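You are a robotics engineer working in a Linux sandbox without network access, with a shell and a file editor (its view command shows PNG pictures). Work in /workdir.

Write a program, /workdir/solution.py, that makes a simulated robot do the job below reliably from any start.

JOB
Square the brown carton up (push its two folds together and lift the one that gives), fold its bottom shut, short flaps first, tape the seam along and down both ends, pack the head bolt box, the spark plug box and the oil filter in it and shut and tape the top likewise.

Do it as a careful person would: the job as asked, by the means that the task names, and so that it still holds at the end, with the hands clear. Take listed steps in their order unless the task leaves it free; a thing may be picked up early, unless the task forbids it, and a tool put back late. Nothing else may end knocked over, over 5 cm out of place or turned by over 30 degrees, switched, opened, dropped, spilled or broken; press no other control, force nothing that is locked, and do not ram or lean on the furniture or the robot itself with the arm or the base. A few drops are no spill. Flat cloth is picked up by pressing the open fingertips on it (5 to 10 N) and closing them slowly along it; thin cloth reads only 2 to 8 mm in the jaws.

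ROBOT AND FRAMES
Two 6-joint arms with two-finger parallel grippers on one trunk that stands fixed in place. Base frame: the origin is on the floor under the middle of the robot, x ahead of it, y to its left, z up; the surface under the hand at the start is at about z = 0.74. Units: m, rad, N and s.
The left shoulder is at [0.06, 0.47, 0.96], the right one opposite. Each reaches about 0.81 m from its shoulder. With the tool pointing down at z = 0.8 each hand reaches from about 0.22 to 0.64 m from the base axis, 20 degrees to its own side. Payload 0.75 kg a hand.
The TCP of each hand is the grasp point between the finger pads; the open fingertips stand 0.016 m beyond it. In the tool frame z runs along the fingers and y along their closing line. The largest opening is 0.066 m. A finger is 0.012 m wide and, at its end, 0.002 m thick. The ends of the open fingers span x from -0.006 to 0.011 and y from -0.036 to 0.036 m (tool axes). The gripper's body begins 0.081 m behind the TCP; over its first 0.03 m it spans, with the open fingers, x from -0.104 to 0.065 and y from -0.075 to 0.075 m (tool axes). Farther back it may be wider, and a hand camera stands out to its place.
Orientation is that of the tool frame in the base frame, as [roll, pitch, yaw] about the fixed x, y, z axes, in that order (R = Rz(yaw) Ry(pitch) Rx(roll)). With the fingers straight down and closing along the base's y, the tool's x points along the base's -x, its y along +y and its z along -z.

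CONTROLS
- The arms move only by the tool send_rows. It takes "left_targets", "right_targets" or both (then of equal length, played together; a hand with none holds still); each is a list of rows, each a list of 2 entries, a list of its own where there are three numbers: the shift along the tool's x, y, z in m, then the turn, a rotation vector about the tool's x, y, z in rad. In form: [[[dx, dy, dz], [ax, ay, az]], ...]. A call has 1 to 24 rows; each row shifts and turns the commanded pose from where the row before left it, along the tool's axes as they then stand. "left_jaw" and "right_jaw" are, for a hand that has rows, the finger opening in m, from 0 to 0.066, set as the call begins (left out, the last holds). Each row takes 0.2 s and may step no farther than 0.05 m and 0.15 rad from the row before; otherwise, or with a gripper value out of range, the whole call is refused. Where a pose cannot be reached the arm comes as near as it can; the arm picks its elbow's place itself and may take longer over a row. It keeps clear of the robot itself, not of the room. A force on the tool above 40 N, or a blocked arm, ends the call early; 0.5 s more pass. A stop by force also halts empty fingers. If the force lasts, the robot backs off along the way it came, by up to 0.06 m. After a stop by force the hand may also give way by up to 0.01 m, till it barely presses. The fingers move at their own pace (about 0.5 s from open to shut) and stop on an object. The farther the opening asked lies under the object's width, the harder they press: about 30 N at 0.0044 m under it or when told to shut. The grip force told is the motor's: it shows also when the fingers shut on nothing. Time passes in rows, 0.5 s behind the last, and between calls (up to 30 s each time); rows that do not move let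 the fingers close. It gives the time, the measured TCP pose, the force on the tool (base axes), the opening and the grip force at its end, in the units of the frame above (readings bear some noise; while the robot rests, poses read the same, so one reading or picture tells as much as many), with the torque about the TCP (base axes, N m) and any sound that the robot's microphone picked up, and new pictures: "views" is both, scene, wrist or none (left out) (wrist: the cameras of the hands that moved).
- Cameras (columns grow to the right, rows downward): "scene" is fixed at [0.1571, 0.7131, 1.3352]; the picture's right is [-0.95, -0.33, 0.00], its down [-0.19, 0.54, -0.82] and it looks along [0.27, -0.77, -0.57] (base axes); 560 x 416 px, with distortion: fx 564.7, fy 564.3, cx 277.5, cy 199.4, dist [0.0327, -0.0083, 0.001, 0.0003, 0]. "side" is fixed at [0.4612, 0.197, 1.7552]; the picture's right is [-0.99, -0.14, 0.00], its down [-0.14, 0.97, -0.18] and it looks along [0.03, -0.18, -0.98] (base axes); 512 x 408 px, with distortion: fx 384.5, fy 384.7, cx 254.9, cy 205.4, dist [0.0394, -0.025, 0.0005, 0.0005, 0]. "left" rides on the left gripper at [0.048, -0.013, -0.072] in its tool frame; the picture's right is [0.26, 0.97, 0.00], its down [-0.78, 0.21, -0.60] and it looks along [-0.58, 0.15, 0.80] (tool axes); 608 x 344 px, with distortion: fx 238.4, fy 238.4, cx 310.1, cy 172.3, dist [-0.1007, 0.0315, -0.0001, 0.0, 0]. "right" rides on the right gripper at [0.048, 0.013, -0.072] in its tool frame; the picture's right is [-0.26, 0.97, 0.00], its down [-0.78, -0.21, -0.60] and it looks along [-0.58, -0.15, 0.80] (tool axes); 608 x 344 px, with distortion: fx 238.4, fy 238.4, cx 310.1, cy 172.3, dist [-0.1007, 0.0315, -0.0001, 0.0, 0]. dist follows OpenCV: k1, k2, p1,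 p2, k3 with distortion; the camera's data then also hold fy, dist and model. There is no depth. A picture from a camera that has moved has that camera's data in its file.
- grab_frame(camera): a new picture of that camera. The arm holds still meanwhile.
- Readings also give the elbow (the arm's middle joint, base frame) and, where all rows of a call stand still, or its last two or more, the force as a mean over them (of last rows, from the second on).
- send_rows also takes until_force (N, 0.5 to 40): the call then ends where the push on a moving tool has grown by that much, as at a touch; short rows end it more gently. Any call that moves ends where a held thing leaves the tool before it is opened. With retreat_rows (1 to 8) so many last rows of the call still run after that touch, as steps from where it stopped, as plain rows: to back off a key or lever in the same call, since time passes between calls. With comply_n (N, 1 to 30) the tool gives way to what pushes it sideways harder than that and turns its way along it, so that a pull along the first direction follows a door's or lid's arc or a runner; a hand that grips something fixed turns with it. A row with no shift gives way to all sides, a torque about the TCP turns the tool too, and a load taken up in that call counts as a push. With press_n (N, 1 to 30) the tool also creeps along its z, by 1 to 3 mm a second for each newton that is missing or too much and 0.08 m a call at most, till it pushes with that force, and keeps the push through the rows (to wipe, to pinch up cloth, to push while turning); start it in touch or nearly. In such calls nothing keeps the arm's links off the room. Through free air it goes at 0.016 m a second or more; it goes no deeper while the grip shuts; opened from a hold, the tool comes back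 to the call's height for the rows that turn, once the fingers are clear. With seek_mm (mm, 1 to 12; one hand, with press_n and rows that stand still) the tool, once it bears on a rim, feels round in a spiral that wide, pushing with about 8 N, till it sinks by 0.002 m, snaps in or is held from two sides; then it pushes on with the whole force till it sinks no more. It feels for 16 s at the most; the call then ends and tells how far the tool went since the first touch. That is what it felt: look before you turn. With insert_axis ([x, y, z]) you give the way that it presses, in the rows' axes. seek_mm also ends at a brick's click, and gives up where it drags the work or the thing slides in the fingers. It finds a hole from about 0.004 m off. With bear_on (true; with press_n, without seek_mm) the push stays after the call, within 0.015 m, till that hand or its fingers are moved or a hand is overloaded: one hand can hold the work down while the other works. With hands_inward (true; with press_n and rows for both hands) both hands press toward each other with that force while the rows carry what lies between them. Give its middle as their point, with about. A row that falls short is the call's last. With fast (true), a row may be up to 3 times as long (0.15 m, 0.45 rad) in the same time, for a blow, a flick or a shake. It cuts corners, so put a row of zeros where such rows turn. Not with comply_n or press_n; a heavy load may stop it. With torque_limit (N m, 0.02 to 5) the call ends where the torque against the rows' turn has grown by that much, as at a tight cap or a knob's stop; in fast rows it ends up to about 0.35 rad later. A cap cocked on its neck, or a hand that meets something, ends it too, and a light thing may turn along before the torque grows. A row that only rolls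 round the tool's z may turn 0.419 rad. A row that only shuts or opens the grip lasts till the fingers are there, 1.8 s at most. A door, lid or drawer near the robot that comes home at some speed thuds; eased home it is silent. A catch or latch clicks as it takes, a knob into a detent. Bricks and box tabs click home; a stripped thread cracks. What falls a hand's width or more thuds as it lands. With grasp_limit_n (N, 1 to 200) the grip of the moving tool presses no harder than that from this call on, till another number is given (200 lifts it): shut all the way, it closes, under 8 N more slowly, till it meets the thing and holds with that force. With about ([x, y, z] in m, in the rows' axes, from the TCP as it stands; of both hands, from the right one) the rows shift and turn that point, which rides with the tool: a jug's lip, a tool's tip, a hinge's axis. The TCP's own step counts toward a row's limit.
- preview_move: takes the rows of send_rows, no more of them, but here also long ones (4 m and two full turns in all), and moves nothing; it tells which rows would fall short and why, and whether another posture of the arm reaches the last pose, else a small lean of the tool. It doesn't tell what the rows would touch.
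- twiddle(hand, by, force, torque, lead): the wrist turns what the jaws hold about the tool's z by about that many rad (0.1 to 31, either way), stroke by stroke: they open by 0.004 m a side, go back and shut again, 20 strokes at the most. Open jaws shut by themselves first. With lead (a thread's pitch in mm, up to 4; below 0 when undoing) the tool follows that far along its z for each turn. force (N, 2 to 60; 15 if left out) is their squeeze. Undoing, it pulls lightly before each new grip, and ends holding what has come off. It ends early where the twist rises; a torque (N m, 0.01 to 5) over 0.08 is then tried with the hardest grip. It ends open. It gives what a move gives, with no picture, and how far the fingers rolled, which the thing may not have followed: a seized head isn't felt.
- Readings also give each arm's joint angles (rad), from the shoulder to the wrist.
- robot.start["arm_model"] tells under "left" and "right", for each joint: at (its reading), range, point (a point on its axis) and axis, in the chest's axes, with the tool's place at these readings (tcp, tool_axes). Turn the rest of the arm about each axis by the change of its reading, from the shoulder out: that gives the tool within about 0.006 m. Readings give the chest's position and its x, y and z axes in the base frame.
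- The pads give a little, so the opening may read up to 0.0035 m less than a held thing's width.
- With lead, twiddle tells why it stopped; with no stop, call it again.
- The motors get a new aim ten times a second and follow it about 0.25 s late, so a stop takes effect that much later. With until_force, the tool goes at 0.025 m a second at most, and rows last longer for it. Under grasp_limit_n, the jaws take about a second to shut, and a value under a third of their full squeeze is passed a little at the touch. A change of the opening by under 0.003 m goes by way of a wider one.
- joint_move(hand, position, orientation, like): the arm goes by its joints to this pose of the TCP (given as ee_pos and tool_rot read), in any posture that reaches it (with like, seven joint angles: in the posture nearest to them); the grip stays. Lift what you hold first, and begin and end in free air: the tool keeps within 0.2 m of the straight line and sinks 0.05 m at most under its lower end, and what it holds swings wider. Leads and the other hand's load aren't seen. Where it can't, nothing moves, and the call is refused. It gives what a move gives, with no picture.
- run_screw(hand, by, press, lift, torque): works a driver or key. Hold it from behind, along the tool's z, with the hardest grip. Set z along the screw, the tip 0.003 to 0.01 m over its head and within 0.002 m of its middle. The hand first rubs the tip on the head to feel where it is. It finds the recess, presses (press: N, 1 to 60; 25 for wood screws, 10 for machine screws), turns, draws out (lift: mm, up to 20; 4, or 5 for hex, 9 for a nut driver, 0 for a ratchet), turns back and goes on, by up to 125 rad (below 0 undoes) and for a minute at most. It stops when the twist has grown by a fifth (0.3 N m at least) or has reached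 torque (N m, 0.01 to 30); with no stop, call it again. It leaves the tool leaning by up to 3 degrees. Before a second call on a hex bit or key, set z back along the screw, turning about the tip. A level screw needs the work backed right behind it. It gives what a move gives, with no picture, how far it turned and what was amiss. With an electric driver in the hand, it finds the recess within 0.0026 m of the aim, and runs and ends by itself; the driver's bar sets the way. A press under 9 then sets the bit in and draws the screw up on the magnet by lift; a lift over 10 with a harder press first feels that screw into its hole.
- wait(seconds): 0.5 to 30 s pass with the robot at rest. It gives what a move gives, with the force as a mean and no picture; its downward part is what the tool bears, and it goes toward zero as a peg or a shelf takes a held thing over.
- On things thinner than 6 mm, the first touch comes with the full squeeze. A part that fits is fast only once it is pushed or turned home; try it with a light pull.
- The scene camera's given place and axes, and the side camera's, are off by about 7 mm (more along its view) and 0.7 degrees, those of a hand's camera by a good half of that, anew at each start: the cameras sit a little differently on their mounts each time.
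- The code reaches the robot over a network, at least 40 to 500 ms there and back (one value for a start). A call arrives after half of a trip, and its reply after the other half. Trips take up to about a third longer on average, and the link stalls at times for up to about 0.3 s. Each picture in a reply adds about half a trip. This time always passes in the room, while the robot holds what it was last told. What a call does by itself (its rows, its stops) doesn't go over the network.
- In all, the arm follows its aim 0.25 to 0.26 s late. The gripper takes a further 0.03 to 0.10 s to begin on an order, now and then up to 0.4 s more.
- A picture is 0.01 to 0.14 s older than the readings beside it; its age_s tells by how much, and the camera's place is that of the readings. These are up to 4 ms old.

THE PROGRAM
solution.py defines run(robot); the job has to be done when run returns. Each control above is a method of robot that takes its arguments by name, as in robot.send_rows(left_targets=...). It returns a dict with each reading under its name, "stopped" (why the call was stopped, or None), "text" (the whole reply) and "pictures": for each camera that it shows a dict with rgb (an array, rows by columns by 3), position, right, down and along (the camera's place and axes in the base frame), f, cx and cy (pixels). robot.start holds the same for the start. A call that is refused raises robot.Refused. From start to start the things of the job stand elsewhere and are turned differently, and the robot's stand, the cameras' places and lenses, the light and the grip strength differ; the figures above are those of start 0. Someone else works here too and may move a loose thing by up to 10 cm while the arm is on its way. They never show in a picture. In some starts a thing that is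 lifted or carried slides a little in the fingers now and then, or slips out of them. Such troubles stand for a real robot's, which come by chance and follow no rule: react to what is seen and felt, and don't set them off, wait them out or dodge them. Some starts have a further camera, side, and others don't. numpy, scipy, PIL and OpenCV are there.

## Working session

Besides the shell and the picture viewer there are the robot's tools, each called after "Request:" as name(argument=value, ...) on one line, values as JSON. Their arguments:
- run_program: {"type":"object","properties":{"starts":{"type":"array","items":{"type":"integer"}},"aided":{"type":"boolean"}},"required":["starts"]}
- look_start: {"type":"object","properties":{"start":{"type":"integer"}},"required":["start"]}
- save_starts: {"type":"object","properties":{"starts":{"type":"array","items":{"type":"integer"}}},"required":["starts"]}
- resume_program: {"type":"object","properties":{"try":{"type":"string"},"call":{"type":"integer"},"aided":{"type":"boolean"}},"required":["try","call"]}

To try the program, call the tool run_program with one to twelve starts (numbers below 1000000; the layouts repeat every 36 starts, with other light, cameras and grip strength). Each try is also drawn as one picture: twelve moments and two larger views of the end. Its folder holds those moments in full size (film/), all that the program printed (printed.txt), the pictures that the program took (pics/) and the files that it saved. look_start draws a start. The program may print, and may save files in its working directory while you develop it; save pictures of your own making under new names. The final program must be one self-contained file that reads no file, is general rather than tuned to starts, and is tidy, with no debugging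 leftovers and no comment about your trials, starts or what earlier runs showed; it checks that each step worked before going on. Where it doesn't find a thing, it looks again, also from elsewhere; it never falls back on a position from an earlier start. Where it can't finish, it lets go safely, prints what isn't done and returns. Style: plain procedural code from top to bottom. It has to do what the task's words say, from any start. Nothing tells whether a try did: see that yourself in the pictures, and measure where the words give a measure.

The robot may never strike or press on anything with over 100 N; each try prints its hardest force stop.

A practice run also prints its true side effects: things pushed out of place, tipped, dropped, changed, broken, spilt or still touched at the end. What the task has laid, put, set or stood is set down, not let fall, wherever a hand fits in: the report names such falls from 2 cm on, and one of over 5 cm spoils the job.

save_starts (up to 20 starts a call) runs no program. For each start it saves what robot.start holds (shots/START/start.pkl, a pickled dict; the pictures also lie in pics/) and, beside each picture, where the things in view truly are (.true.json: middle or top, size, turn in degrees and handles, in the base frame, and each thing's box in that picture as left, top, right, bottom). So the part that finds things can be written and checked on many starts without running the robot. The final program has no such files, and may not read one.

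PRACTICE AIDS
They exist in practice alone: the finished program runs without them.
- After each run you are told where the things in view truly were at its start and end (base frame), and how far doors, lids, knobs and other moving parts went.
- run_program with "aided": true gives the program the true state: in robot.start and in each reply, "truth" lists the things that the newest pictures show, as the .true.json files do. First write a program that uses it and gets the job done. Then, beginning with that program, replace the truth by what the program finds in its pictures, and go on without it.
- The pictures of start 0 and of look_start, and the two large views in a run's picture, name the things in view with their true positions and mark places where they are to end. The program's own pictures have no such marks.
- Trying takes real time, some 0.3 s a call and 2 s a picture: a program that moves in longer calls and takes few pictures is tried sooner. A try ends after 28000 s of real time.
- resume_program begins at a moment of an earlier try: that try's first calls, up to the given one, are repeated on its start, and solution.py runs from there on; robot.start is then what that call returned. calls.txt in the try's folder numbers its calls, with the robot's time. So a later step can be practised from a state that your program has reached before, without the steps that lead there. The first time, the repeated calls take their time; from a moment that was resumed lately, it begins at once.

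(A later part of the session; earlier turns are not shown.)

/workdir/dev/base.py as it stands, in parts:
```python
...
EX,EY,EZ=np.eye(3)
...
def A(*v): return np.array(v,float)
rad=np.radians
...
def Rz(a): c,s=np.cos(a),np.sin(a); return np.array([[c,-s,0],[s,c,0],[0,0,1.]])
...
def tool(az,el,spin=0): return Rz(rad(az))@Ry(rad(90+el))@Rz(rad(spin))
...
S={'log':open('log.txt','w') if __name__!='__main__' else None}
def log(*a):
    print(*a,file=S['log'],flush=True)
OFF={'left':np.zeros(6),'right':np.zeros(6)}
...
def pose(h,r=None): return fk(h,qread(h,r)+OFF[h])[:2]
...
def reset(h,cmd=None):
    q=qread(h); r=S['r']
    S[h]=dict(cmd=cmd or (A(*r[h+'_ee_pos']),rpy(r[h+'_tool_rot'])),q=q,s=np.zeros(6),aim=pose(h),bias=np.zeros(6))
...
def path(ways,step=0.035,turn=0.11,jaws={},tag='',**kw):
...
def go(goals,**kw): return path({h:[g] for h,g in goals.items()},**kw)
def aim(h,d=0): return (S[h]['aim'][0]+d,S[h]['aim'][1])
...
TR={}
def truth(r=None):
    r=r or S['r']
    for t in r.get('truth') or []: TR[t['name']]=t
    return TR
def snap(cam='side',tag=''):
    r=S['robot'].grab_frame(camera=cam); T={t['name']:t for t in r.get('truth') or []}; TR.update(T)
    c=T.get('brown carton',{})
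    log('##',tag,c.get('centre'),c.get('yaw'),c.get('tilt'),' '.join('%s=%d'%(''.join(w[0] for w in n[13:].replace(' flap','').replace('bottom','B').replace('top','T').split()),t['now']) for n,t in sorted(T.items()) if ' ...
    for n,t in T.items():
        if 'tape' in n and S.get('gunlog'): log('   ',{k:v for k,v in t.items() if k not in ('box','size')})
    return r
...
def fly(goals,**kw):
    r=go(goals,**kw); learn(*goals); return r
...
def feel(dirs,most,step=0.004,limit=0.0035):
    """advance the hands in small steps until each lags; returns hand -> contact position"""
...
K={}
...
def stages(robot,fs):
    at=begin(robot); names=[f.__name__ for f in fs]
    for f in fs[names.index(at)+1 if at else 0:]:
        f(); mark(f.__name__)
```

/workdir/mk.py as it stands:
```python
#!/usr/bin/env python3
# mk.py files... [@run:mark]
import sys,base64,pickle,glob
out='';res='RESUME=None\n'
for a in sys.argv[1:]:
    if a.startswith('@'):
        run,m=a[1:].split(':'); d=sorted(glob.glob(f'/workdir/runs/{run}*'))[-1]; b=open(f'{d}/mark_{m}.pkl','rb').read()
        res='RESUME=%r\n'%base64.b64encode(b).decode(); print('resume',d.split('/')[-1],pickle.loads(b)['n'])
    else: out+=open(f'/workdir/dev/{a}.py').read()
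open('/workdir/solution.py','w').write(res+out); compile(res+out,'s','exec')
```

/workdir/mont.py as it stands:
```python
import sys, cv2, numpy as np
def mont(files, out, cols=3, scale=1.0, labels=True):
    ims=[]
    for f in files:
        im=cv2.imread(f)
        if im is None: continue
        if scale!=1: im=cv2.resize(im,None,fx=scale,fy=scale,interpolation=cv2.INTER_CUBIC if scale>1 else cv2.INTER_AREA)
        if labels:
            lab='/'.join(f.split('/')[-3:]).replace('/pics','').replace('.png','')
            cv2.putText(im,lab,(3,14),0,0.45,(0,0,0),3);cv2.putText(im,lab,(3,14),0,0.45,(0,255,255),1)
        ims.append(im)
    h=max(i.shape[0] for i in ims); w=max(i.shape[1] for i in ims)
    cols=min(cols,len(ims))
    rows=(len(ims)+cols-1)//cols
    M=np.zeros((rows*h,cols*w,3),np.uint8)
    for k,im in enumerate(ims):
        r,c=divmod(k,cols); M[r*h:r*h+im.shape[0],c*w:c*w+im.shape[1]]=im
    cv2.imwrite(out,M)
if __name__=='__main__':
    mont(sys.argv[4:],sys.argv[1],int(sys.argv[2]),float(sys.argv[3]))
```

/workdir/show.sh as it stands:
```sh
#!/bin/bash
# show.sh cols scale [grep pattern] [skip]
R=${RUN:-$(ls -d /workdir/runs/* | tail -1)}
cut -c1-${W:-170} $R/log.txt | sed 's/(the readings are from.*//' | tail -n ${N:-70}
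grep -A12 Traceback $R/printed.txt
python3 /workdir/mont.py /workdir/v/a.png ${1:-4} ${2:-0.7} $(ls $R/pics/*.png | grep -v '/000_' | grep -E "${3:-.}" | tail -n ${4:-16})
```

Request:
run_program(starts=[24], aided=true)

```text
start 24: the program ran to its end; ended at 27 s after 24 calls; force stops 0; side effects: parts carton left is still touched; tape gun is still touched; picture: runs/012_start24/film.png
truly, at the start (base frame, m): brown carton middle [0.418, -0.036, 0.742], turned -90.0 degrees; head bolt box middle [0.532, 0.33, 0.763], turned -78.0 degrees; brown carton inside top [0.373, -0.036, 0.818], turned -90.0 degrees; spark plug box middle [0.454, 0.313, 0.761], turned -78.0 degrees; oil filter middle [0.376, 0.297, 0.775], turned -78.0 degrees; order board middle [0.449, 0.312, 0.749], turned -78.0 degrees; brown carton left bottom flap middle [0.333, -0.001, 0.748], turned to 0.0 degrees (shut 90.0, open 0.0); brown carton front bottom flap middle [0.329, -0.036, 0.742], turned to 0.0 degrees (shut 90.0, open 0.0); brown carton left wall middle [0.418, -0.001, 0.748], turned to 2.0 degrees (shut 90.0, open 0.0); brown carton back bottom flap middle [0.329, -0.186, 0.751], turned to 0.0 degrees (shut 90.0, open 0.0); brown carton back wall middle [0.418, -0.186, 0.751], turned to 178.0 degrees (shut 90.0, open 0.0); brown carton left top flap middle [0.503, -0.001, 0.748], turned to 0.0 degrees (shut 90.0, open 0.0); brown carton front top flap middle [0.507, -0.036, 0.742], turned to 0.0 degrees (shut 90.0, open 0.0); brown carton back top flap middle [0.507, -0.186, 0.751], turned to 0.0 degrees (shut 90.0, open 0.0); red tape gun middle [0.448, -0.42, 0.769], turned 0.0 degrees
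truly, at the end (base frame, m): head bolt box middle [0.532, 0.33, 0.763], turned -78.0 degrees; brown carton inside top [0.377, -0.04, 0.818], turned -90.0 degrees; spark plug box middle [0.454, 0.313, 0.761], turned -78.0 degrees; oil filter middle [0.376, 0.297, 0.775], turned -78.0 degrees; brown carton left wall middle [0.422, -0.005, 0.748], turned to 2.0 degrees (shut 90.0, open 0.0); brown carton left bottom flap middle [0.337, -0.005, 0.748], turned to 0.0 degrees (shut 90.0, open 0.0); brown carton left top flap middle [0.507, -0.006, 0.748], turned to 0.0 degrees (shut 90.0, open 0.0); brown carton front bottom flap middle [0.333, -0.04, 0.742], turned to 0.0 degrees (shut 90.0, open 0.0); brown carton front top flap middle [0.51, -0.041, 0.742], turned to 0.0 degrees (shut 90.0, open 0.0); red tape gun middle [0.491, -0.15, 0.96], turned 75.0 degrees; brown carton back wall middle [0.421, -0.19, 0.751], turned to 178.0 degrees (shut 90.0, open 0.0); brown carton back bottom flap middle [0.332, -0.19, 0.751], turned to 0.0 degrees (shut 90.0, open 0.0); brown carton back top flap middle [0.51, -0.191, 0.751], turned to 0.0 degrees (shut 90.0, open 0.0); order board middle [0.449, 0.312, 0.749], turned -78.0 degrees; leaflet middle [0.768, -0.101, 0.873], turned -90.0 degrees
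truly, parts that move: brown carton left bottom flap turns from 90 (shut) to 0 (open) degrees: 0 at the start, 0 to 0 on the way, 0 at the end; brown carton front bottom flap turns from 90 (shut) to 0 (open) degrees: 0 at the start, 0 to 0 on the way, 0 at the end; brown carton left wall turns from 90 (shut) to 0 (open) degrees: 2 at the start, 2 to 2 on the way, 2 at the end; brown carton back bottom flap turns from 90 (shut) to 0 (open) degrees: 0 at the start, 0 to 0 on the way, 0 at the end; brown carton back wall turns from 90 (shut) to 0 (open) degrees: 178 at the start, 178 to 178 on the way, 178 at the end; brown carton left top flap turns from 90 (shut) to 0 (open) degrees: 0 at the start, 0 to 0 on the way, 0 at the end; brown carton front top flap turns from 90 (shut) to 0 (open) degrees: 0 at the start, 0 to 0 on the way, 0 at the end; brown carton back top flap turns from 90 (shut) to 0 (open) degrees: 0 at the start, 0 to 0 on the way, 0 at the end
```

```bash
cd /workdir; W=220 ./show.sh 3 0.9
```

```text
left_tool_rot: [3.065, 0.677, 1.443]
left_ft_force: [-5.0, 4.4, 2.2]
left_mean force: [-6.06, 5.62, 1.74]
left_wrist_torque: [0.07, -0.01, -0.01]
left_finger_gap: 0.0
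left_gripper_force: 25.9
left_joint angles: [0.728, 0.609, 0.0, 1.497, 0.803, 0.716, -1.482]
left_elbow: [0.2249, 0.3239, 1.1719]
right_ee_pos: [0.3841, -0.4326, 0.7658]
right_tool_rot: [-3.128, 0.038, -3.054]
right_ft_force: [0.8, 1.2, 10.0]
right_mean force: [0.25, 0.71, 9.79]
right_wrist_torque: [-0.21, 0.33, 0.03]
right_finger_gap: 0.0216
right_gripper_force: 32.7
right_joint angles: [0.124, 0.356, 0.0, 2.229, -0.03, 0.52, 0.063]
right_elbow: [0.219, -0.4499, 1.2202]
chest position: [-0.0001, 0.0001, 0.9599]
chest axes: [[1.0, 0.0, 0.0001], [0.0, 1.0, -0.0001], [-0.0001, 0.0001, 1.0]]
##  [0.418, -0.036, 0.742] -90.0 0 bB=0 bT=0 bw=178 fB=0 fT=0 lB=0 lT=0 lw=2 rw=2
    {'name': 'red tape gun', 'centre': [0.448, -0.419, 0.769], 'yaw': -1.0, 'tilt': 0, 'foot_top_z': [0.74, 0.798], 'handles': [[0.354, -0.434, 0.769]]}
##  None None None bB=0 bT=0 bw=178 fB=0 fT=0 lB=0 lT=0 lw=2 rw=2
    {'name': 'red tape gun', 'centre': [0.448, -0.419, 0.769], 'yaw': -1.0, 'tilt': 0, 'foot_top_z': [0.74, 0.798], 'handles': [[0.354, -0.434, 0.769]]}
 r t 12.1 at [ 0.382 -0.44   0.881] err [-1 -3 -4] rot [-0.4  0.3 -0.1] F [ -1   0 -11] gap 0.0216
##  None None None bB=0 bT=0 bw=178 fB=0 fT=0 lB=0 lT=0 lw=2 rT=0 rw=2
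    {'name': 'red tape gun', 'centre': [0.444, -0.423, 0.845], 'yaw': -1.0, 'tilt': 34, 'foot_top_z': [0.735, 0.954], 'handles': [[0.366, -0.439, 0.897]]}
##  None None None bB=0 bT=0 bw=178 fB=0 fT=0 lB=0 lT=0 lw=2 rT=0 rw=2
    {'name': 'red tape gun', 'centre': [0.444, -0.423, 0.845], 'yaw': -2.0, 'tilt': 34, 'foot_top_z': [0.735, 0.955], 'handles': [[0.366, -0.439, 0.897]]}
 r t 13.7 at [ 0.382 -0.443  0.98 ] err [-1 -6 -5] rot [-0.3  0.4 -0.8] F [ 0  1 -9] gap 0.0216
clock: 17.4
left_ee_pos: [0.4168, 0.0256, 0.8637]
left_tool_rot: [3.065, 0.679, 1.443]
left_ft_force: [-3.9, 3.4, 1.9]
left_mean force: [-3.8, 3.46, 1.79]
left_wrist_torque: [0.04, -0.06, 0.03]
left_finger_gap: 0.0
left_gripper_force: 24.9
left_joint angles: [0.728, 0.611, 0.0, 1.496, 0.803, 0.717, -1.482]
left_elbow: [0.225, 0.3231, 1.1719]
right_ee_pos: [0.386, -0.4429, 0.9824]
right_tool_rot: [-3.108, 0.033, -3.093]
right_ft_force: [3.0, 0.7, -8.3]
right_mean force: [0.95, 0.84, -10.11]
right_wrist_torque: [-0.06, 0.04, 0.01]
right_finger_gap: 0.0216
right_gripper_force: 32.9
right_joint angles: [0.105, -0.089, 0.0, 1.939, -0.037, 1.264, 0.066]
right_elbow: [0.092, -0.4669, 1.264]
chest position: [0.0001, -0.0001, 0.9599]
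chest axes: [[1.0, 0.0, -0.0001], [0.0, 1.0, 0.0001], [0.0001, -0.0001, 1.0]]
##  None None None bB=0 bT=0 bw=178 fB=0 fT=0 lB=0 lT=0 lw=2 rT=0 rw=2
    {'name': 'red tape gun', 'centre': [0.43, -0.427, 0.921], 'yaw': -2.0, 'tilt': 58, 'foot_top_z': [0.775, 1.067], 'handles': [[0.38, -0.442, 1.001]]}
##  None None None bB=0 bT=0 bw=178 fB=0 fT=0 lB=0 lT=0 lw=2 rT=0 rw=2
    {'name': 'red tape gun', 'centre': [0.43, -0.427, 0.921], 'yaw': -2.0, 'tilt': 58, 'foot_top_z': [0.775, 1.067], 'handles': [[0.38, -0.442, 1.001]]}
MARK gripped 15
 r t 22.2 at [ 0.451 -0.19   1.084] err [-8  6 -6] rot [-1.4  1.3  2.3] F [ 3  0 -1] gap 0.0219
##  None None None bB=0 bT=0 bw=178 fB=0 fT=0 lB=0 lT=0 lw=2 rT=0 rw=2
    {'name': 'red tape gun', 'centre': [0.479, -0.134, 1.039], 'yaw': 83.0, 'tilt': 140, 'foot_top_z': [0.911, 1.168], 'handles': [[0.453, -0.208, 1.093]]}
##  None None None bB=0 bT=0 bw=178 fB=0 fT=0 lB=0 lT=0 lw=2
    {'name': 'red tape gun', 'centre': [0.479, -0.134, 1.039], 'yaw': 83.0, 'tilt': 140, 'foot_top_z': [0.909, 1.168], 'handles': [[0.453, -0.208, 1.093]]}
 l t 23.9 at [ 0.418 -0.02   0.8  ] err [-2  0 -2] rot [0.1 0.2 0. ] F [-7  9  4] gap 0.0
##  None None None bB=0 bT=0 bw=178 fB=0 fT=0 lB=0 lT=0 lw=2
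    {'name': 'red tape gun', 'centre': [0.481, -0.146, 1.03], 'yaw': 78.0, 'tilt': 128, 'foot_top_z': [0.883, 1.178], 'handles': [[0.452, -0.206, 1.098]]}
 l t 25.6 at [ 0.422 -0.026  0.773] err [ 2 -6 11] rot [-1.1 -0.4 -0.3] F [-10   9  13] gap 0.0
 r t 26.8 at [ 0.458 -0.193  1.012] err [-1  2  2] rot [0.1 0.5 0.3] F [3 2 0] gap 0.0216
##  None None None bB=0 bT=0 bw=178 fB=0 fT=0 lB=0 lT=0 lw=2
    {'name': 'red tape gun', 'centre': [0.491, -0.15, 0.961], 'yaw': 75.0, 'tilt': 128, 'foot_top_z': [0.813, 1.108], 'handles': [[0.458, -0.21, 1.027]]}
##  None None None bB=0 bT=0 bw=178 fB=0 fT=0 lB=0 lT=0 lw=2
    {'name': 'red tape gun', 'centre': [0.491, -0.15, 0.96], 'yaw': 75.0, 'tilt': 128, 'foot_top_z': [0.813, 1.108], 'handles': [[0.458, -0.21, 1.027]]}
MARK upright 24
```

View /workdir/v/a.png

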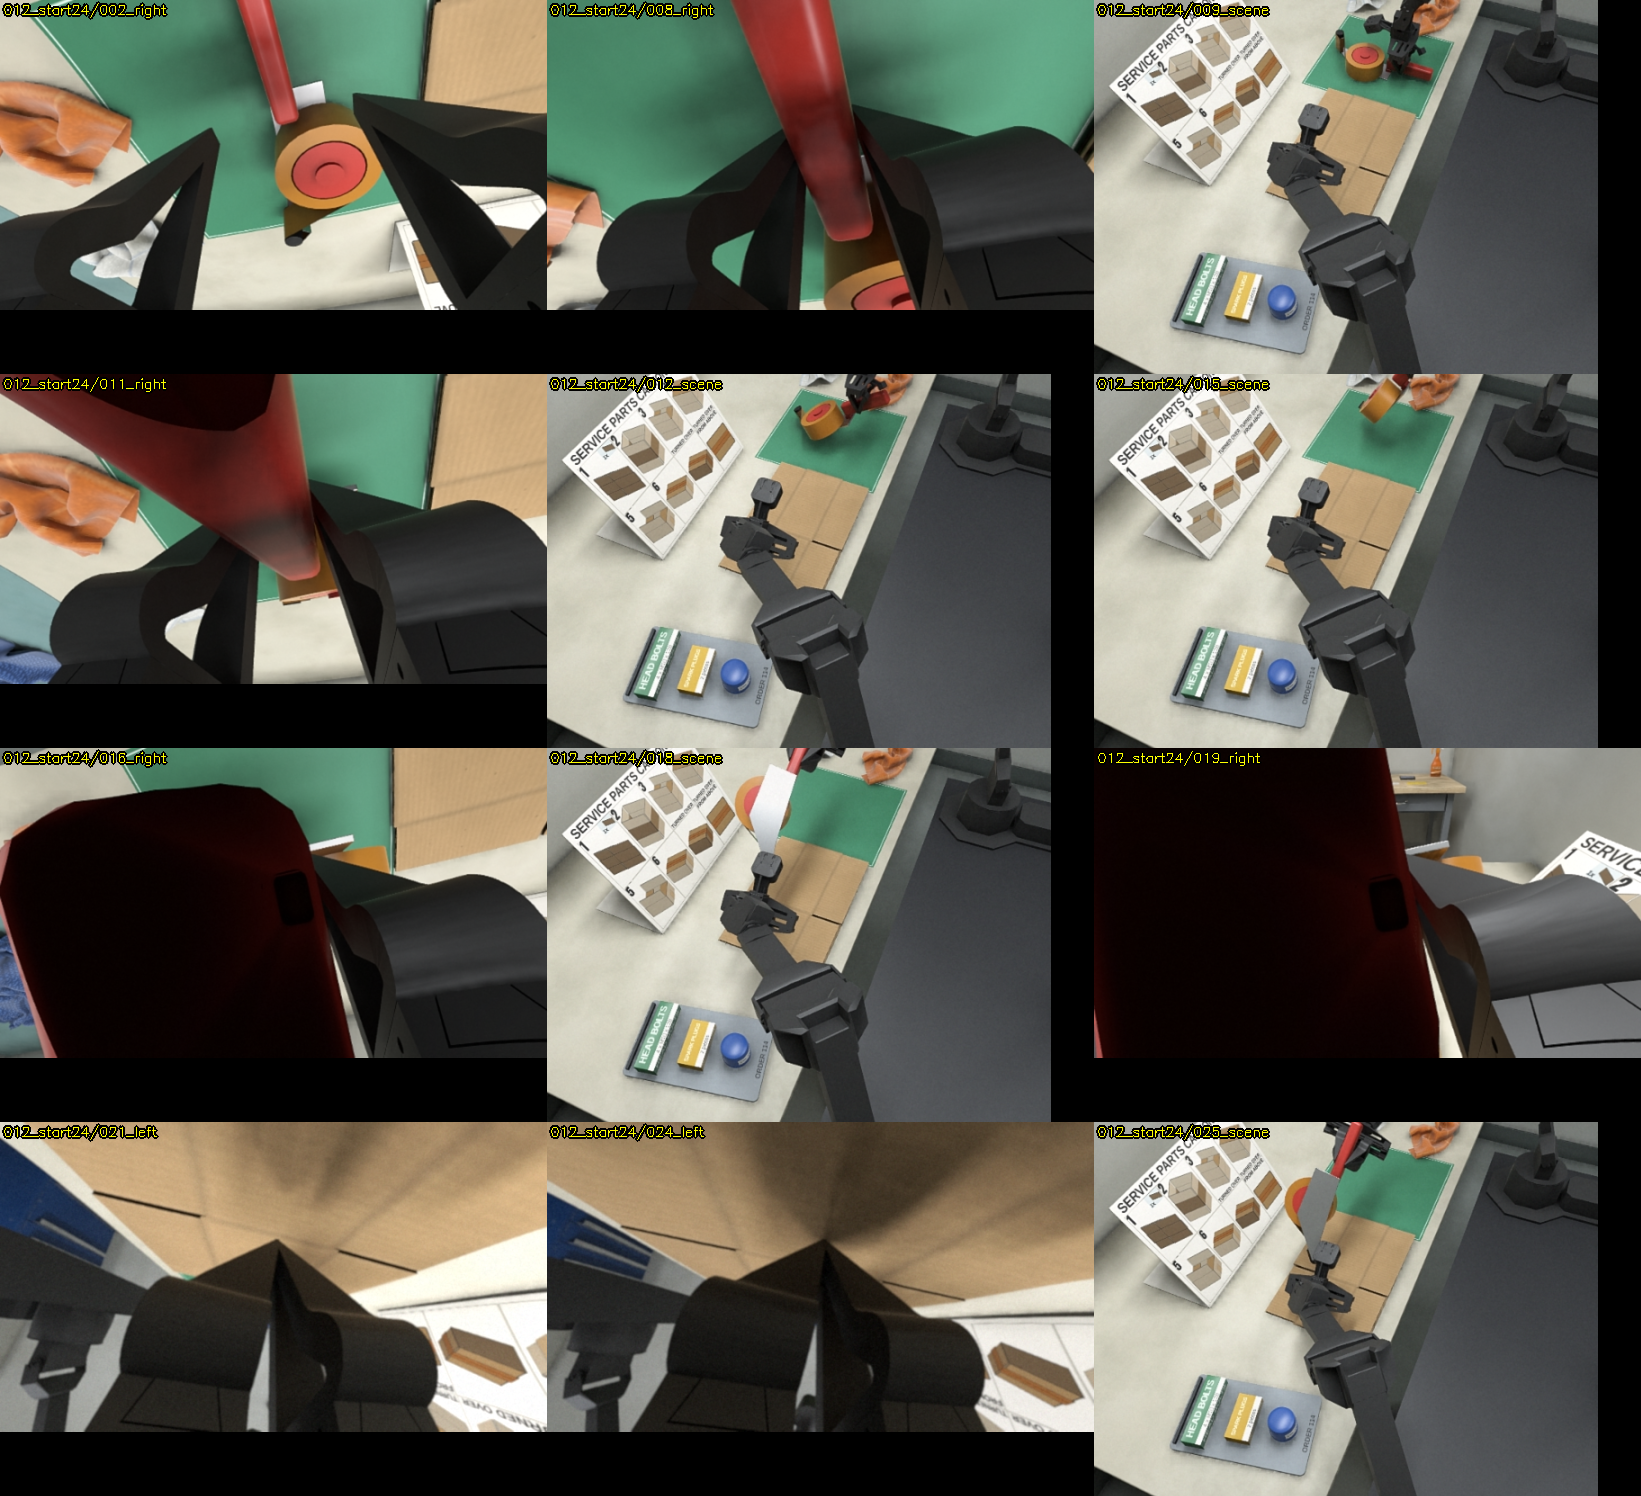

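```bash
cd /workdir
cat > dev/e4.py <<'E'
def off24():
    OFF['right']=A(-16.8,12.5,-15.9,30.7,38.3,37.5)/1000; OFF['left']=A(-12.4,-10.6,8.8,10.6,8.9,82.9)/1000
    for h in OFF: reset(h)
def gun(cam='scene',tag=''):
    snap(cam,tag); g=TR['red tape gun']; p,R=pose('right'); c=A(*g['centre']); h=A(*g['handles'][0])
    log('   gun',g['centre'],g['yaw'],g['tilt'],g['foot_top_z'],'in tool: c',np.round(R.T@(c-p)*1000),'h',np.round(R.T@(h-p)*1000))
def gripped():
    off24()
    g=truth()['red tape gun']; Gr=Rz(rad(g['yaw'])); Gp=A(*g['centre'])
    R=tool(g['yaw'],60); p=Gp+Gr@A(-0.10,-0.017,-0.003)
    fly({'right':(p+0.12*EZ,R)}); gun('right')
    fly({'right':(p+0.05*EZ,R)})
    fly({'right':(p,R)},step=0.015)
    go({'right':aim('right')},jaws={'right':0}); S['r']=S['robot'].wait(seconds=1); gun('right')
    piv=p+Gr@A(0.24,0,0)
    for a in (15,30,45,60,75,90):
        go({'right':(piv+0.24*(Gr@A(-np.cos(rad(a)),0,np.sin(rad(a))))+a/90*0.01*EZ,tool(g['yaw'],60+a/3))},step=0.02); gun('right' if a%30 else 'scene',a)
    fly({'right':aim('right',0.05*EZ)}); S['r']=S['robot'].wait(seconds=3); gun('scene'); gun('right')
def run(robot): stages(robot,[gripped])
E
python3 mk.py base e4
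```

```text
(no output)
```

Request:
run_program(starts=[24], aided=true)

```text
start 24: the program crashed; ended at 22 s after 19 calls; force stops 0; side effects: tape gun is still touched; picture: runs/013_start24/film.png
truly, at the start (base frame, m): brown carton middle [0.418, -0.036, 0.742], turned -90.0 degrees; head bolt box middle [0.532, 0.33, 0.763], turned -78.0 degrees; brown carton inside top [0.373, -0.036, 0.818], turned -90.0 degrees; spark plug box middle [0.454, 0.313, 0.761], turned -78.0 degrees; oil filter middle [0.376, 0.297, 0.775], turned -78.0 degrees; order board middle [0.449, 0.312, 0.749], turned -78.0 degrees; brown carton left bottom flap middle [0.333, -0.001, 0.748], turned to 0.0 degrees (shut 90.0, open 0.0); brown carton front bottom flap middle [0.329, -0.036, 0.742], turned to 0.0 degrees (shut 90.0, open 0.0); brown carton left wall middle [0.418, -0.001, 0.748], turned to 2.0 degrees (shut 90.0, open 0.0); brown carton back bottom flap middle [0.329, -0.186, 0.751], turned to 0.0 degrees (shut 90.0, open 0.0); brown carton back wall middle [0.418, -0.186, 0.751], turned to 178.0 degrees (shut 90.0, open 0.0); brown carton left top flap middle [0.503, -0.001, 0.748], turned to 0.0 degrees (shut 90.0, open 0.0); brown carton front top flap middle [0.507, -0.036, 0.742], turned to 0.0 degrees (shut 90.0, open 0.0); brown carton back top flap middle [0.507, -0.186, 0.751], turned to 0.0 degrees (shut 90.0, open 0.0); red tape gun middle [0.448, -0.42, 0.769], turned 0.0 degrees
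truly, at the end (base frame, m): brown carton middle [0.418, -0.036, 0.742], turned -90.0 degrees; head bolt box middle [0.532, 0.33, 0.763], turned -78.0 degrees; brown carton inside top [0.373, -0.036, 0.818], turned -90.0 degrees; spark plug box middle [0.454, 0.313, 0.761], turned -78.0 degrees; oil filter middle [0.376, 0.297, 0.775], turned -78.0 degrees; red tape gun middle [0.621, -0.424, 0.908], turned 4.0 degrees; order board middle [0.449, 0.312, 0.749], turned -78.0 degrees; brown carton left top flap middle [0.503, -0.001, 0.748], turned to 0.0 degrees (shut 90.0, open 0.0); brown carton left wall middle [0.418, -0.001, 0.748], turned to 2.0 degrees (shut 90.0, open 0.0); brown carton back top flap middle [0.507, -0.186, 0.751], turned to 0.0 degrees (shut 90.0, open 0.0); brown carton left bottom flap middle [0.333, -0.001, 0.748], turned to 0.0 degrees (shut 90.0, open 0.0); brown carton front top flap middle [0.507, -0.036, 0.742], turned to 0.0 degrees (shut 90.0, open 0.0); brown carton back wall middle [0.418, -0.186, 0.751], turned to 178.0 degrees (shut 90.0, open 0.0); white wiping cloth middle [0.605, -0.773, 0.758], its own corners [[0.645, -0.857, 0.741], [0.568, -0.82, 0.741], [0.557, -0.772, 0.741], [0.64, -0.642, 0.741]], 30% lying open; brown carton front bottom flap middle [0.329, -0.036, 0.742], turned to 0.0 degrees (shut 90.0, open 0.0); leaflet middle [0.768, -0.101, 0.873], turned -90.0 degrees
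truly, parts that move: brown carton left bottom flap turns from 90 (shut) to 0 (open) degrees: 0 at the start, 0 to 0 on the way, 0 at the end; brown carton front bottom flap turns from 90 (shut) to 0 (open) degrees: 0 at the start, 0 to 0 on the way, 0 at the end; brown carton left wall turns from 90 (shut) to 0 (open) degrees: 2 at the start, 2 to 2 on the way, 2 at the end; brown carton back bottom flap turns from 90 (shut) to 0 (open) degrees: 0 at the start, 0 to 0 on the way, 0 at the end; brown carton back wall turns from 90 (shut) to 0 (open) degrees: 178 at the start, 178 to 178 on the way, 178 at the end; brown carton left top flap turns from 90 (shut) to 0 (open) degrees: 0 at the start, 0 to 0 on the way, 0 at the end; brown carton front top flap turns from 90 (shut) to 0 (open) degrees: 0 at the start, 0 to 0 on the way, 0 at the end; brown carton back top flap turns from 90 (shut) to 0 (open) degrees: 0 at the start, 0 to 0 on the way, 0 at the end
Traceback (most recent call last):
  File "solution.py", line 182, in run
    def run(robot): stages(robot,[gripped])
                    ~~~~~~^^^^^^^^^^^^^^^^^
  File "solution.py", line 163, in stages
    f(); mark(f.__name__)
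    ~^^
  File "solution.py", line 181, in gripped
    fly({'right':aim('right',0.05*EZ)}); S['r']=S['robot'].wait(seconds=3); gun('scene'); gun('right')
    ~~~^^^^^^^^^^^^^^^^^^^^^^^^^^^^^^^^
  File "solution.py", line 126, in fly
    r=go(goals,**kw); learn(*goals); return r
  File "solution.py", line 104, in go
    def go(goals,**kw): return path({h:[g] for h,g in goals.items()},**kw)
                               ~~~~^^^^^^^^^^^^^^^^^^^^^^^^^^^^^^^^^^^^^^^
  File "solution.py", line 81, in path
    if q is None: log('UNREACHABLE',h,np.round(P[h][i][0],3)); raise RuntimeError('reach')
                                                               ^^^^^^^^^^^^^^^^^^^^^^^^^^^
RuntimeError: reach
```

```bash
cd /workdir; W=220 ./show.sh 3 0.9 | grep -v '^##'
```

```text
 r t 3.0 at [ 0.346 -0.434  0.887] err [-2  3  1] rot [ 0.8  0.1 -0.2] F [ 8  2 -1] gap 0.0659
   gun [0.448, -0.42, 0.769] 0.0 0 [0.74, 0.798] in tool: c [-29.  13. 153.] h [ 52.  -6. 106.]
TEXT ["right hand out of reach, approached as far as the arm can: row 2 (row 2: the arm can't take that pose from this posture; short by 0.033 m and 0.052 rad)"]
 r t 4.5 at [ 0.349 -0.437  0.844] err [ 1  0 28] rot [0.1 0.3 0.2] F [1 2 2] gap 0.0659
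 r t 6.7 at [ 0.343 -0.438  0.763] err [-5 -1 -3] rot [-0.2  1.1  0. ] F [-5 -1  5] gap 0.0659
 r t 8.0 at [ 0.346 -0.437  0.764] err [-2  0 -2] rot [0.  0.1 0.3] F [-4  1  5] gap 0.0216
   gun [0.451, -0.42, 0.77] 0.0 0 [0.74, 0.799] in tool: c [-93.  16.  47.] h [-12.  -0.   0.]
TEXT ["right hand out of reach, approached as far as the arm can: row 3 (row 3: the arm can't take that pose from this posture; short by 0.008 m and 0.0 rad)"]
 r t 11.8 at [ 0.355 -0.441  0.809] err [ -1  -4 -20] rot [-0.8 -2.5  0.5] F [ 0  0 -2] gap 0.0216
   gun [0.459, -0.425, 0.794] 0.0 10 [0.737, 0.851] in tool: c [-85.  15.  62.] h [-11.  -0.   4.]
 r t 14.2 at [ 0.382 -0.439  0.891] err [ 2 -2  1] rot [ 0.6 -0.3 -0.8] F [  0   0 -11] gap 0.0216
   gun [0.478, -0.422, 0.841] -1.0 31 [0.736, 0.946] in tool: c [-73.  17.  80.] h [-14.  -0.   7.]
 r t 16.1 at [ 0.419 -0.44   0.941] err [ 1 -3  0] rot [ 0.7 -0.1 -1.1] F [-11   0  -6] gap 0.0216
   gun [0.5, -0.423, 0.868] 0.0 47 [0.735, 1.001] in tool: c [-59.  18.  92.] h [-15.   0.   9.]
 r t 17.8 at [ 0.469 -0.441  0.98 ] err [ 1 -4  0] rot [ 0.6  0.1 -1. ] F [-10   0  -7] gap 0.0216
   gun [0.526, -0.422, 0.887] 0.0 65 [0.734, 1.039] in tool: c [-40.  19. 102.] h [-16.   1.  12.]
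 r t 19.5 at [ 0.525 -0.442  1.004] err [-1 -5 -2] rot [ 0.6  0.5 -0.9] F [-13  -1  -9] gap 0.0216
   gun [0.565, -0.423, 0.902] 1.0 76 [0.745, 1.058] in tool: c [-32.  18. 105.] h [-17.   1.  13.]
 r t 21.2 at [ 0.59  -0.443  1.012] err [ 2 -6 -4] rot [ 0.8  0.6 -1. ] F [-21  -1 -12] gap 0.0216
   gun [0.621, -0.424, 0.908] 4.0 82 [0.751, 1.065] in tool: c [-32.  18. 104.] h [-18.   1.  12.]
UNREACHABLE right [ 0.588 -0.437  1.066]
Traceback (most recent call last):
  File "solution.py", line 182, in run
    def run(robot): stages(robot,[gripped])
                    ~~~~~~^^^^^^^^^^^^^^^^^
  File "solution.py", line 163, in stages
    f(); mark(f.__name__)
    ~^^
  File "solution.py", line 181, in gripped
    fly({'right':aim('right',0.05*EZ)}); S['r']=S['robot'].wait(seconds=3); gun('scene'); gun('right')
```

View /workdir/v/a.png

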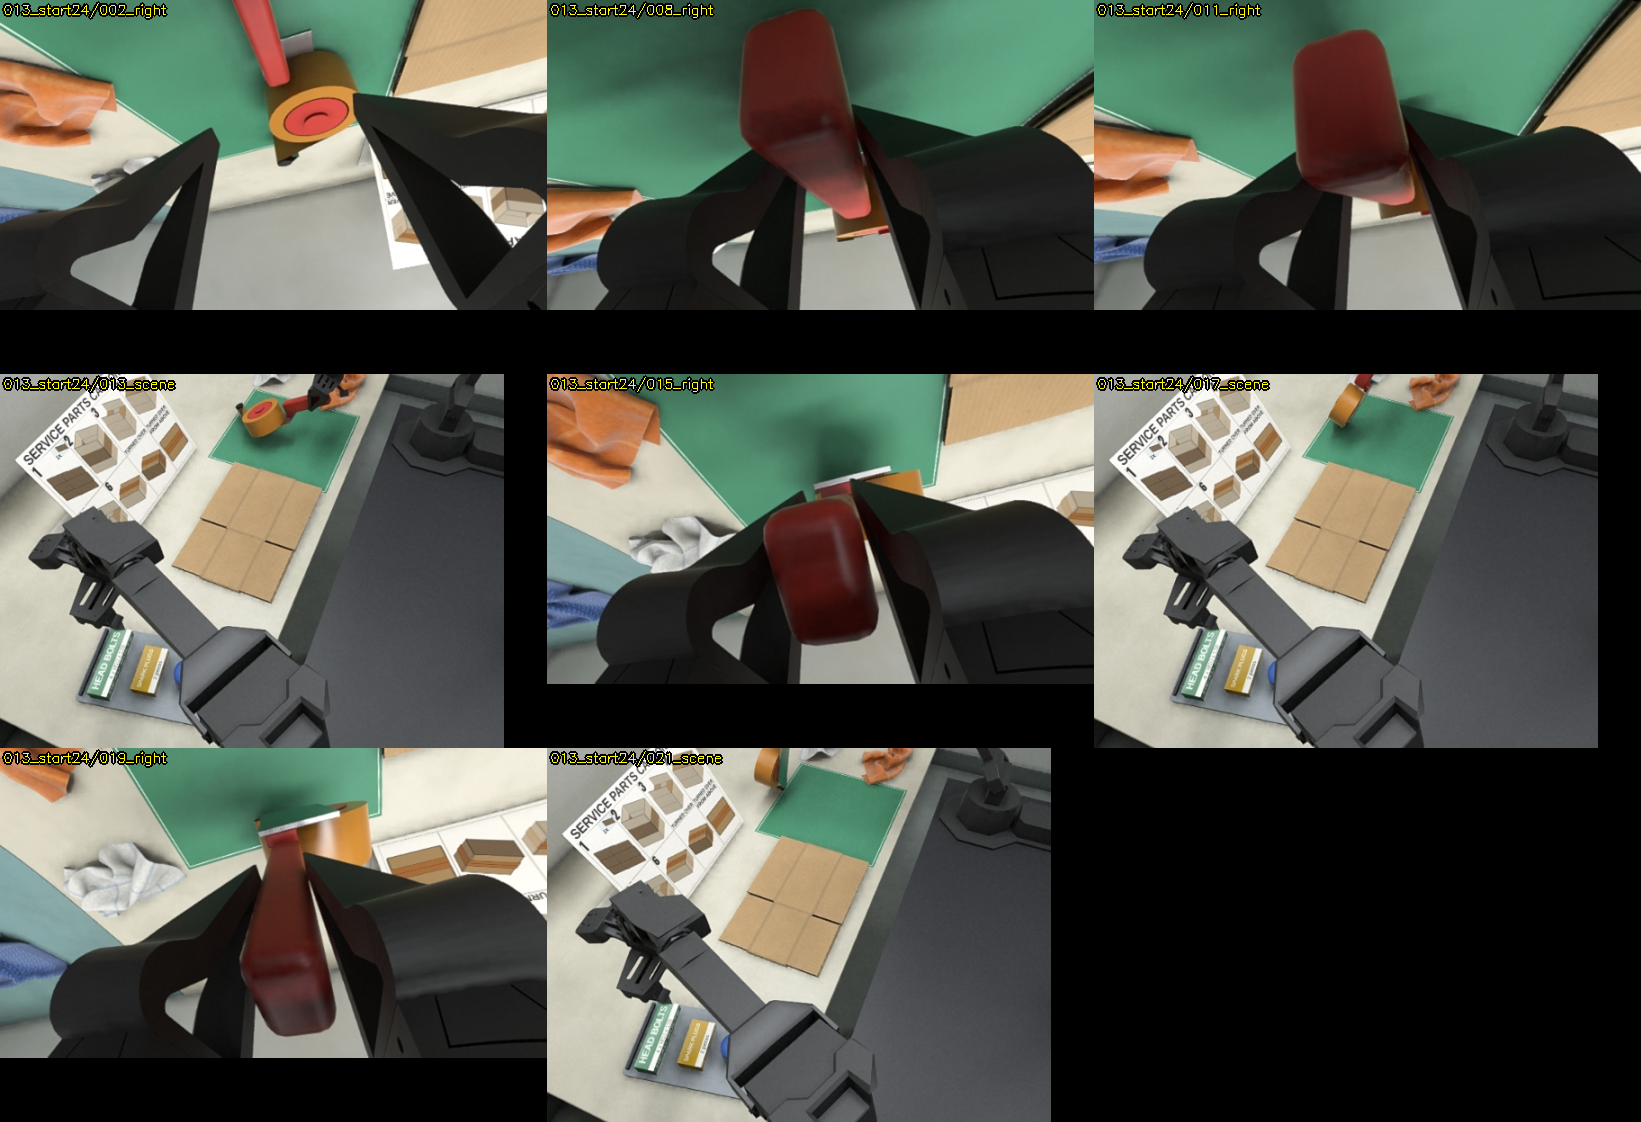

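```bash
cd /workdir
cat > dev/e4.py <<'E'
def off24():
    OFF['right']=A(-16.8,12.5,-15.9,30.7,38.3,37.5)/1000; OFF['left']=A(-12.4,-10.6,8.8,10.6,8.9,82.9)/1000
    for h in OFF: reset(h)
def gun(cam='scene',tag=''):
    r=snap(cam,tag); g=TR['red tape gun']; p,R=pose('right'); c=A(*g['centre']); h=A(*g['handles'][0])
    log('   gun',g['centre'],g['yaw'],g['tilt'],g['foot_top_z'],'in tool: c',np.round(R.T@(c-p)*1000),'h',np.round(R.T@(h-p)*1000),'lw',TR['brown carton left wall']['centre'],[n for n in TR if 'carton' not in n and n not in S['names']])
    return r
def gripped():
    off24(); S['names']=list(truth())
    g=truth()['red tape gun']; Gr=Rz(rad(g['yaw'])); Gp=A(*g['centre'])
    R=tool(g['yaw'],90); p=Gp+Gr@A(-0.10,-0.017,0.010)
    fly({'right':(p+0.12*EZ,R)})
    fly({'right':(p+0.05*EZ,R)})
    fly({'right':(p,R)},step=0.015)
    go({'right':aim('right')},jaws={'right':0}); S['r']=S['robot'].wait(seconds=1); gun('right')
    path({'right':[(p+Gr@A(0.12*(1-np.cos(a)),0,0.26*np.sin(a)),R) for a in rad(np.arange(10,91,10))]},step=0.025); gun('right')
    fly({'right':(aim('right')[0]+A(-0.05,0.05,0.03),tool(0,105))}); gun('right')
    fly({'right':(aim('right')[0],tool(0,90))}); gun('right')
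def gunpose(c,lean,t=-EY):
    l=rad(lean); z=-EZ*np.cos(l)-t*np.sin(l); y=-t*np.cos(l)+EZ*np.sin(l); R=np.column_stack([np.cross(y,z),y,z])
    return c-R@K['roller'],R
def above():
    S['names']=list(TR)
    g=TR['red tape gun']; p,R=pose('right'); h=R.T@(A(*g['handles'][0])-p); K['roller']=h+A(0,-0.033,0.2355)
    fly({'right':gunpose(A(0.42,-0.17,0.82),20),'left':(A(0.33,0.03,0.82),tool(-65,55))}); gun('left')
    fly({'right':gunpose(A(0.42,-0.17,0.785),20)}); gun('left')
def laid():
    S['names']=list(TR)
    feel({'right':-EZ},0.04,step=0.003,limit=0.004); gun('left')
    for i in range(3): go({'right':aim('right',-0.03*EY)},step=0.006); gun('left')
    gun('side')
    go({'right':aim('right',0.03*EZ)},step=0.006); gun('left')
    go({'right':aim('right',0.03*EZ)},step=0.006); gun('left'); gun('side')
def run(robot): stages(robot,[gripped,above,laid])
E
python3 mk.py base e4
```

```text
(no output)
```

Request:
run_program(starts=[24], aided=true)

```text
start 24: the program ran to its end; ended at 41 s after 42 calls; force stops 0; side effects: tape gun is still touched; picture: runs/014_start24/film.png
truly, at the start (base frame, m): brown carton middle [0.418, -0.036, 0.742], turned -90.0 degrees; head bolt box middle [0.532, 0.33, 0.763], turned -78.0 degrees; brown carton inside top [0.373, -0.036, 0.818], turned -90.0 degrees; spark plug box middle [0.454, 0.313, 0.761], turned -78.0 degrees; oil filter middle [0.376, 0.297, 0.775], turned -78.0 degrees; order board middle [0.449, 0.312, 0.749], turned -78.0 degrees; brown carton left bottom flap middle [0.333, -0.001, 0.748], turned to 0.0 degrees (shut 90.0, open 0.0); brown carton front bottom flap middle [0.329, -0.036, 0.742], turned to 0.0 degrees (shut 90.0, open 0.0); brown carton left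 wall middle [0.418, -0.001, 0.748], turned to 2.0 degrees (shut 90.0, open 0.0); brown carton back bottom flap middle [0.329, -0.186, 0.751], turned to 0.0 degrees (shut 90.0, open 0.0); brown carton back wall middle [0.418, -0.186, 0.751], turned to 178.0 degrees (shut 90.0, open 0.0); brown carton left top flap middle [0.503, -0.001, 0.748], turned to 0.0 degrees (shut 90.0, open 0.0); brown carton front top flap middle [0.507, -0.036, 0.742], turned to 0.0 degrees (shut 90.0, open 0.0); brown carton back top flap middle [0.507, -0.186, 0.751], turned to 0.0 degrees (shut 90.0, open 0.0); red tape gun middle [0.448, -0.42, 0.769], turned 0.0 degrees
truly, at the end (base frame, m): brown carton middle [0.418, -0.036, 0.742], turned -90.0 degrees; head bolt box middle [0.532, 0.33, 0.763], turned -78.0 degrees; brown carton inside top [0.373, -0.036, 0.818], turned -90.0 degrees; spark plug box middle [0.454, 0.313, 0.761], turned -78.0 degrees; oil filter middle [0.376, 0.297, 0.775], turned -78.0 degrees; brown carton left bottom flap middle [0.333, -0.001, 0.748], turned to 0.0 degrees (shut 90.0, open 0.0); brown carton front bottom flap middle [0.329, -0.036, 0.742], turned to -0.0 degrees (shut 90.0, open 0.0); brown carton left wall middle [0.418, -0.001, 0.748], turned to 2.0 degrees (shut 90.0, open 0.0); red tape gun middle [0.457, -0.269, 0.961], turned 38.0 degrees; brown carton left top flap middle [0.503, -0.001, 0.748], turned to 0.0 degrees (shut 90.0, open 0.0); brown carton front top flap middle [0.507, -0.036, 0.742], turned to 0.0 degrees (shut 90.0, open 0.0); brown carton back bottom flap middle [0.329, -0.186, 0.751], turned to 0.0 degrees (shut 90.0, open 0.0); brown carton back wall middle [0.418, -0.186, 0.751], turned to 178.0 degrees (shut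 90.0, open 0.0); brown carton back top flap middle [0.507, -0.186, 0.751], turned to 0.4 degrees (shut 90.0, open 0.0); order board middle [0.449, 0.312, 0.749], turned -78.0 degrees; leaflet middle [0.768, -0.101, 0.873], turned -90.0 degrees
truly, parts that move: brown carton left bottom flap turns from 90 (shut) to 0 (open) degrees: 0 at the start, 0 to 0 on the way, 0 at the end; brown carton front bottom flap turns from 90 (shut) to 0 (open) degrees: 0 at the start, 0 to 0 on the way, -0 at the end; brown carton left wall turns from 90 (shut) to 0 (open) degrees: 2 at the start, 2 to 2 on the way, 2 at the end; brown carton back bottom flap turns from 90 (shut) to 0 (open) degrees: 0 at the start, 0 to 0 on the way, 0 at the end; brown carton back wall turns from 90 (shut) to 0 (open) degrees: 178 at the start, 178 to 178 on the way, 178 at the end; brown carton left top flap turns from 90 (shut) to 0 (open) degrees: 0 at the start, 0 to 0 on the way, 0 at the end; brown carton front top flap turns from 90 (shut) to 0 (open) degrees: 0 at the start, 0 to 0 on the way, 0 at the end; brown carton back top flap turns from 90 (shut) to 0 (open) degrees: 0 at the start, 0 to 0.4 on the way, 0.4 at the end
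```

```bash
cd /workdir; W=220 ./show.sh 3 0.9 . 12| grep -v '^##'
```

```text
 r t 3.0 at [ 0.347 -0.434  0.899] err [-1  3  0] rot [ 0.9  0.  -0.2] F [9 1 0] gap 0.0659
 r t 4.1 at [ 0.347 -0.436  0.825] err [-1  1 -4] rot [0.5 0.3 0.2] F [2 1 4] gap 0.0659
 r t 5.5 at [ 0.349 -0.437  0.781] err [1 0 2] rot [-0.   0.3  0.3] F [3 0 4] gap 0.0659
 r t 6.4 at [ 0.348 -0.437  0.779] err [0 0 0] rot [ 0.  -0.2  0.3] F [ 4 -1 10] gap 0.0216
   gun [0.447, -0.42, 0.77] -1.0 1 [0.738, 0.801] in tool: c [-99.  16.   9.] h [-6. -0. 11.] lw [0.418, -0.001, 0.748] ['orange wiping cloth']
 r t 12.1 at [ 0.466 -0.444  1.033] err [-2 -7 -6] rot [-0.8  0.6 -1.5] F [-12   0 -10] gap 0.0216
   gun [0.519, -0.429, 0.935] -3.0 59 [0.788, 1.082] in tool: c [-54.  17.  97.] h [-3.  1. 18.] lw [0.418, -0.001, 0.748] ['orange wiping cloth']
 r t 13.6 at [ 0.42  -0.393  1.065] err [ 2 -6 -4] rot [-1.5 -0.1 -1.3] F [-12  -3 -11] gap 0.0216
   gun [0.446, -0.379, 0.958] -7.0 73 [0.801, 1.115] in tool: c [-52.  17.  96.] h [-2.  0. 17.] lw [0.418, -0.001, 0.748] ['orange wiping cloth']
 r t 15.0 at [ 0.417 -0.387  1.069] err [-1  0  0] rot [ 0.1  0.8 -0.3] F [12  2  1] gap 0.0216
   gun [0.468, -0.371, 0.97] -1.0 59 [0.824, 1.116] in tool: c [-52.  16.  98.] h [-2.  0. 19.] lw [0.418, -0.001, 0.748] ['orange wiping cloth']
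MARK gripped 12
 r t 18.5 at [ 0.415 -0.228  1.069] err [-2 -2 -1] rot [-0.8 -0.2  0. ] F [-12  -6  -9] gap 0.0216
 l t 18.5 at [0.331 0.034 0.815] err [ 1  4 -5] rot [ 1.4 -0.2  0. ] F [-4  8  4] gap 0.0659
   gun [0.454, -0.178, 0.976] 37.0 68 [0.812, 1.141] in tool: c [-38.  16. 105.] h [-2. -0. 18.] lw [0.418, -0.001, 0.748] []
 r t 19.6 at [ 0.418 -0.223  1.037] err [0 3 2] rot [ 0.1 -0.2 -0.1] F [2 1 0] gap 0.0216
   gun [0.456, -0.173, 0.943] 38.0 69 [0.778, 1.108] in tool: c [-38.  15. 106.] h [-0. -2. 20.] lw [0.418, -0.001, 0.748] []
MARK above 16
feel r t 20.6 at [ 0.416 -0.224  1.03 ] err [-2  2 -3] rot [0.1 0.1 0.2] F [2 2 1] gap 0.0216
feel r t 21.5 at [ 0.416 -0.226  1.026] err [-1  1 -3] rot [0.1 0.1 0.2] F [4 3 2] gap 0.0216
feel r t 22.3 at [ 0.417 -0.225  1.024] err [-1  1 -2] rot [ 0.2 -0.1  0.2] F [2 2 1] gap 0.0216
feel r t 23.2 at [ 0.417 -0.226  1.021] err [-1  0 -2] rot [0.2 0.1 0.1] F [2 3 0] gap 0.0216
feel r t 24.0 at [ 0.417 -0.226  1.018] err [-1  0 -2] rot [0.2 0.  0.1] F [3 1 0] gap 0.0216
feel r t 25.0 at [ 0.417 -0.226  1.016] err [-1  0 -2] rot [ 0.2 -0.   0. ] F [-2  0 -2] gap 0.0216
feel r t 25.8 at [ 0.417 -0.226  1.013] err [ 0  0 -1] rot [0.1 0.1 0.4] F [1 0 0] gap 0.0216
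feel r t 26.7 at [ 0.418 -0.226  1.011] err [0 0 0] rot [0.2 0.  0.3] F [1 1 1] gap 0.0216
feel r t 27.5 at [ 0.418 -0.226  1.008] err [0 0 0] rot [0.  0.  0.2] F [1 2 1] gap 0.0216
feel r t 28.4 at [ 0.417 -0.226  1.005] err [ 0  0 -1] rot [0.2 0.  0.5] F [2 1 1] gap 0.0216
feel r t 29.2 at [ 0.418 -0.226  1.002] err [0 0 0] rot [0.2 0.  0.5] F [1 1 1] gap 0.0216
feel r t 30.1 at [ 0.418 -0.226  1.   ] err [0 0 1] rot [ 0.2 -0.2  0.4] F [2 1 2] gap 0.0216
feel r t 30.9 at [ 0.419 -0.225  0.999] err [1 1 2] rot [ 0.6 -0.6  0.5] F [4 2 8] gap 0.0216
   gun [0.457, -0.173, 0.907] 39.0 68 [0.743, 1.072] in tool: c [-38.  16. 104.] h [-1. -0. 18.] lw [0.418, -0.001, 0.753] []
 r t 32.8 at [ 0.418 -0.256  0.998] err [1 0 2] rot [ 0.6 -0.2  0.3] F [11  5 -2] gap 0.0216
   gun [0.457, -0.204, 0.906] 38.0 68 [0.742, 1.071] in tool: c [-38.  16. 105.] h [-2. -1. 18.] lw [0.418, -0.001, 0.753] []
 r t 34.6 at [ 0.419 -0.288  0.997] err [ 2 -2  1] rot [ 0.4 -0.3  0.2] F [12  5 -2] gap 0.0216
   gun [0.458, -0.236, 0.905] 38.0 68 [0.741, 1.07] in tool: c [-38.  16. 105.] h [-1. -1. 18.] lw [0.418, -0.001, 0.753] []
 r t 36.5 at [ 0.418 -0.318  0.997] err [ 1 -1  1] rot [ 0.4 -0.2  0.3] F [11  4 -1] gap 0.0216
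   gun [0.457, -0.265, 0.904] 39.0 68 [0.74, 1.069] in tool: c [-39.  17. 105.] h [-2. -0. 19.] lw [0.418, -0.001, 0.753] []
   gun [0.457, -0.265, 0.904] 39.0 68 [0.74, 1.069] in tool: c [-39.  17. 105.] h [-1. -0. 19.] lw [0.418, -0.001, 0.753] []
 r t 38.6 at [ 0.419 -0.32   1.024] err [ 1 -3 -2] rot [-0.1  0.4 -0. ] F [  0   2 -11] gap 0.0216
   gun [0.456, -0.268, 0.931] 38.0 69 [0.766, 1.096] in tool: c [-38.  17. 105.] h [-2. -0. 19.] lw [0.418, -0.001, 0.748] []
 r t 40.5 at [ 0.419 -0.321  1.053] err [ 1 -5 -3] rot [ 0.1  0.1 -0.2] F [  0   2 -11] gap 0.0216
   gun [0.457, -0.269, 0.961] 38.0 69 [0.796, 1.125] in tool: c [-38.  17. 104.] h [-1.  0. 19.] lw [0.418, -0.001, 0.748] []
   gun [0.457, -0.269, 0.961] 38.0 68 [0.796, 1.126] in tool: c [-38.  17. 104.] h [-1.  0. 19.] lw [0.418, -0.001, 0.748] []
MARK laid 42
```

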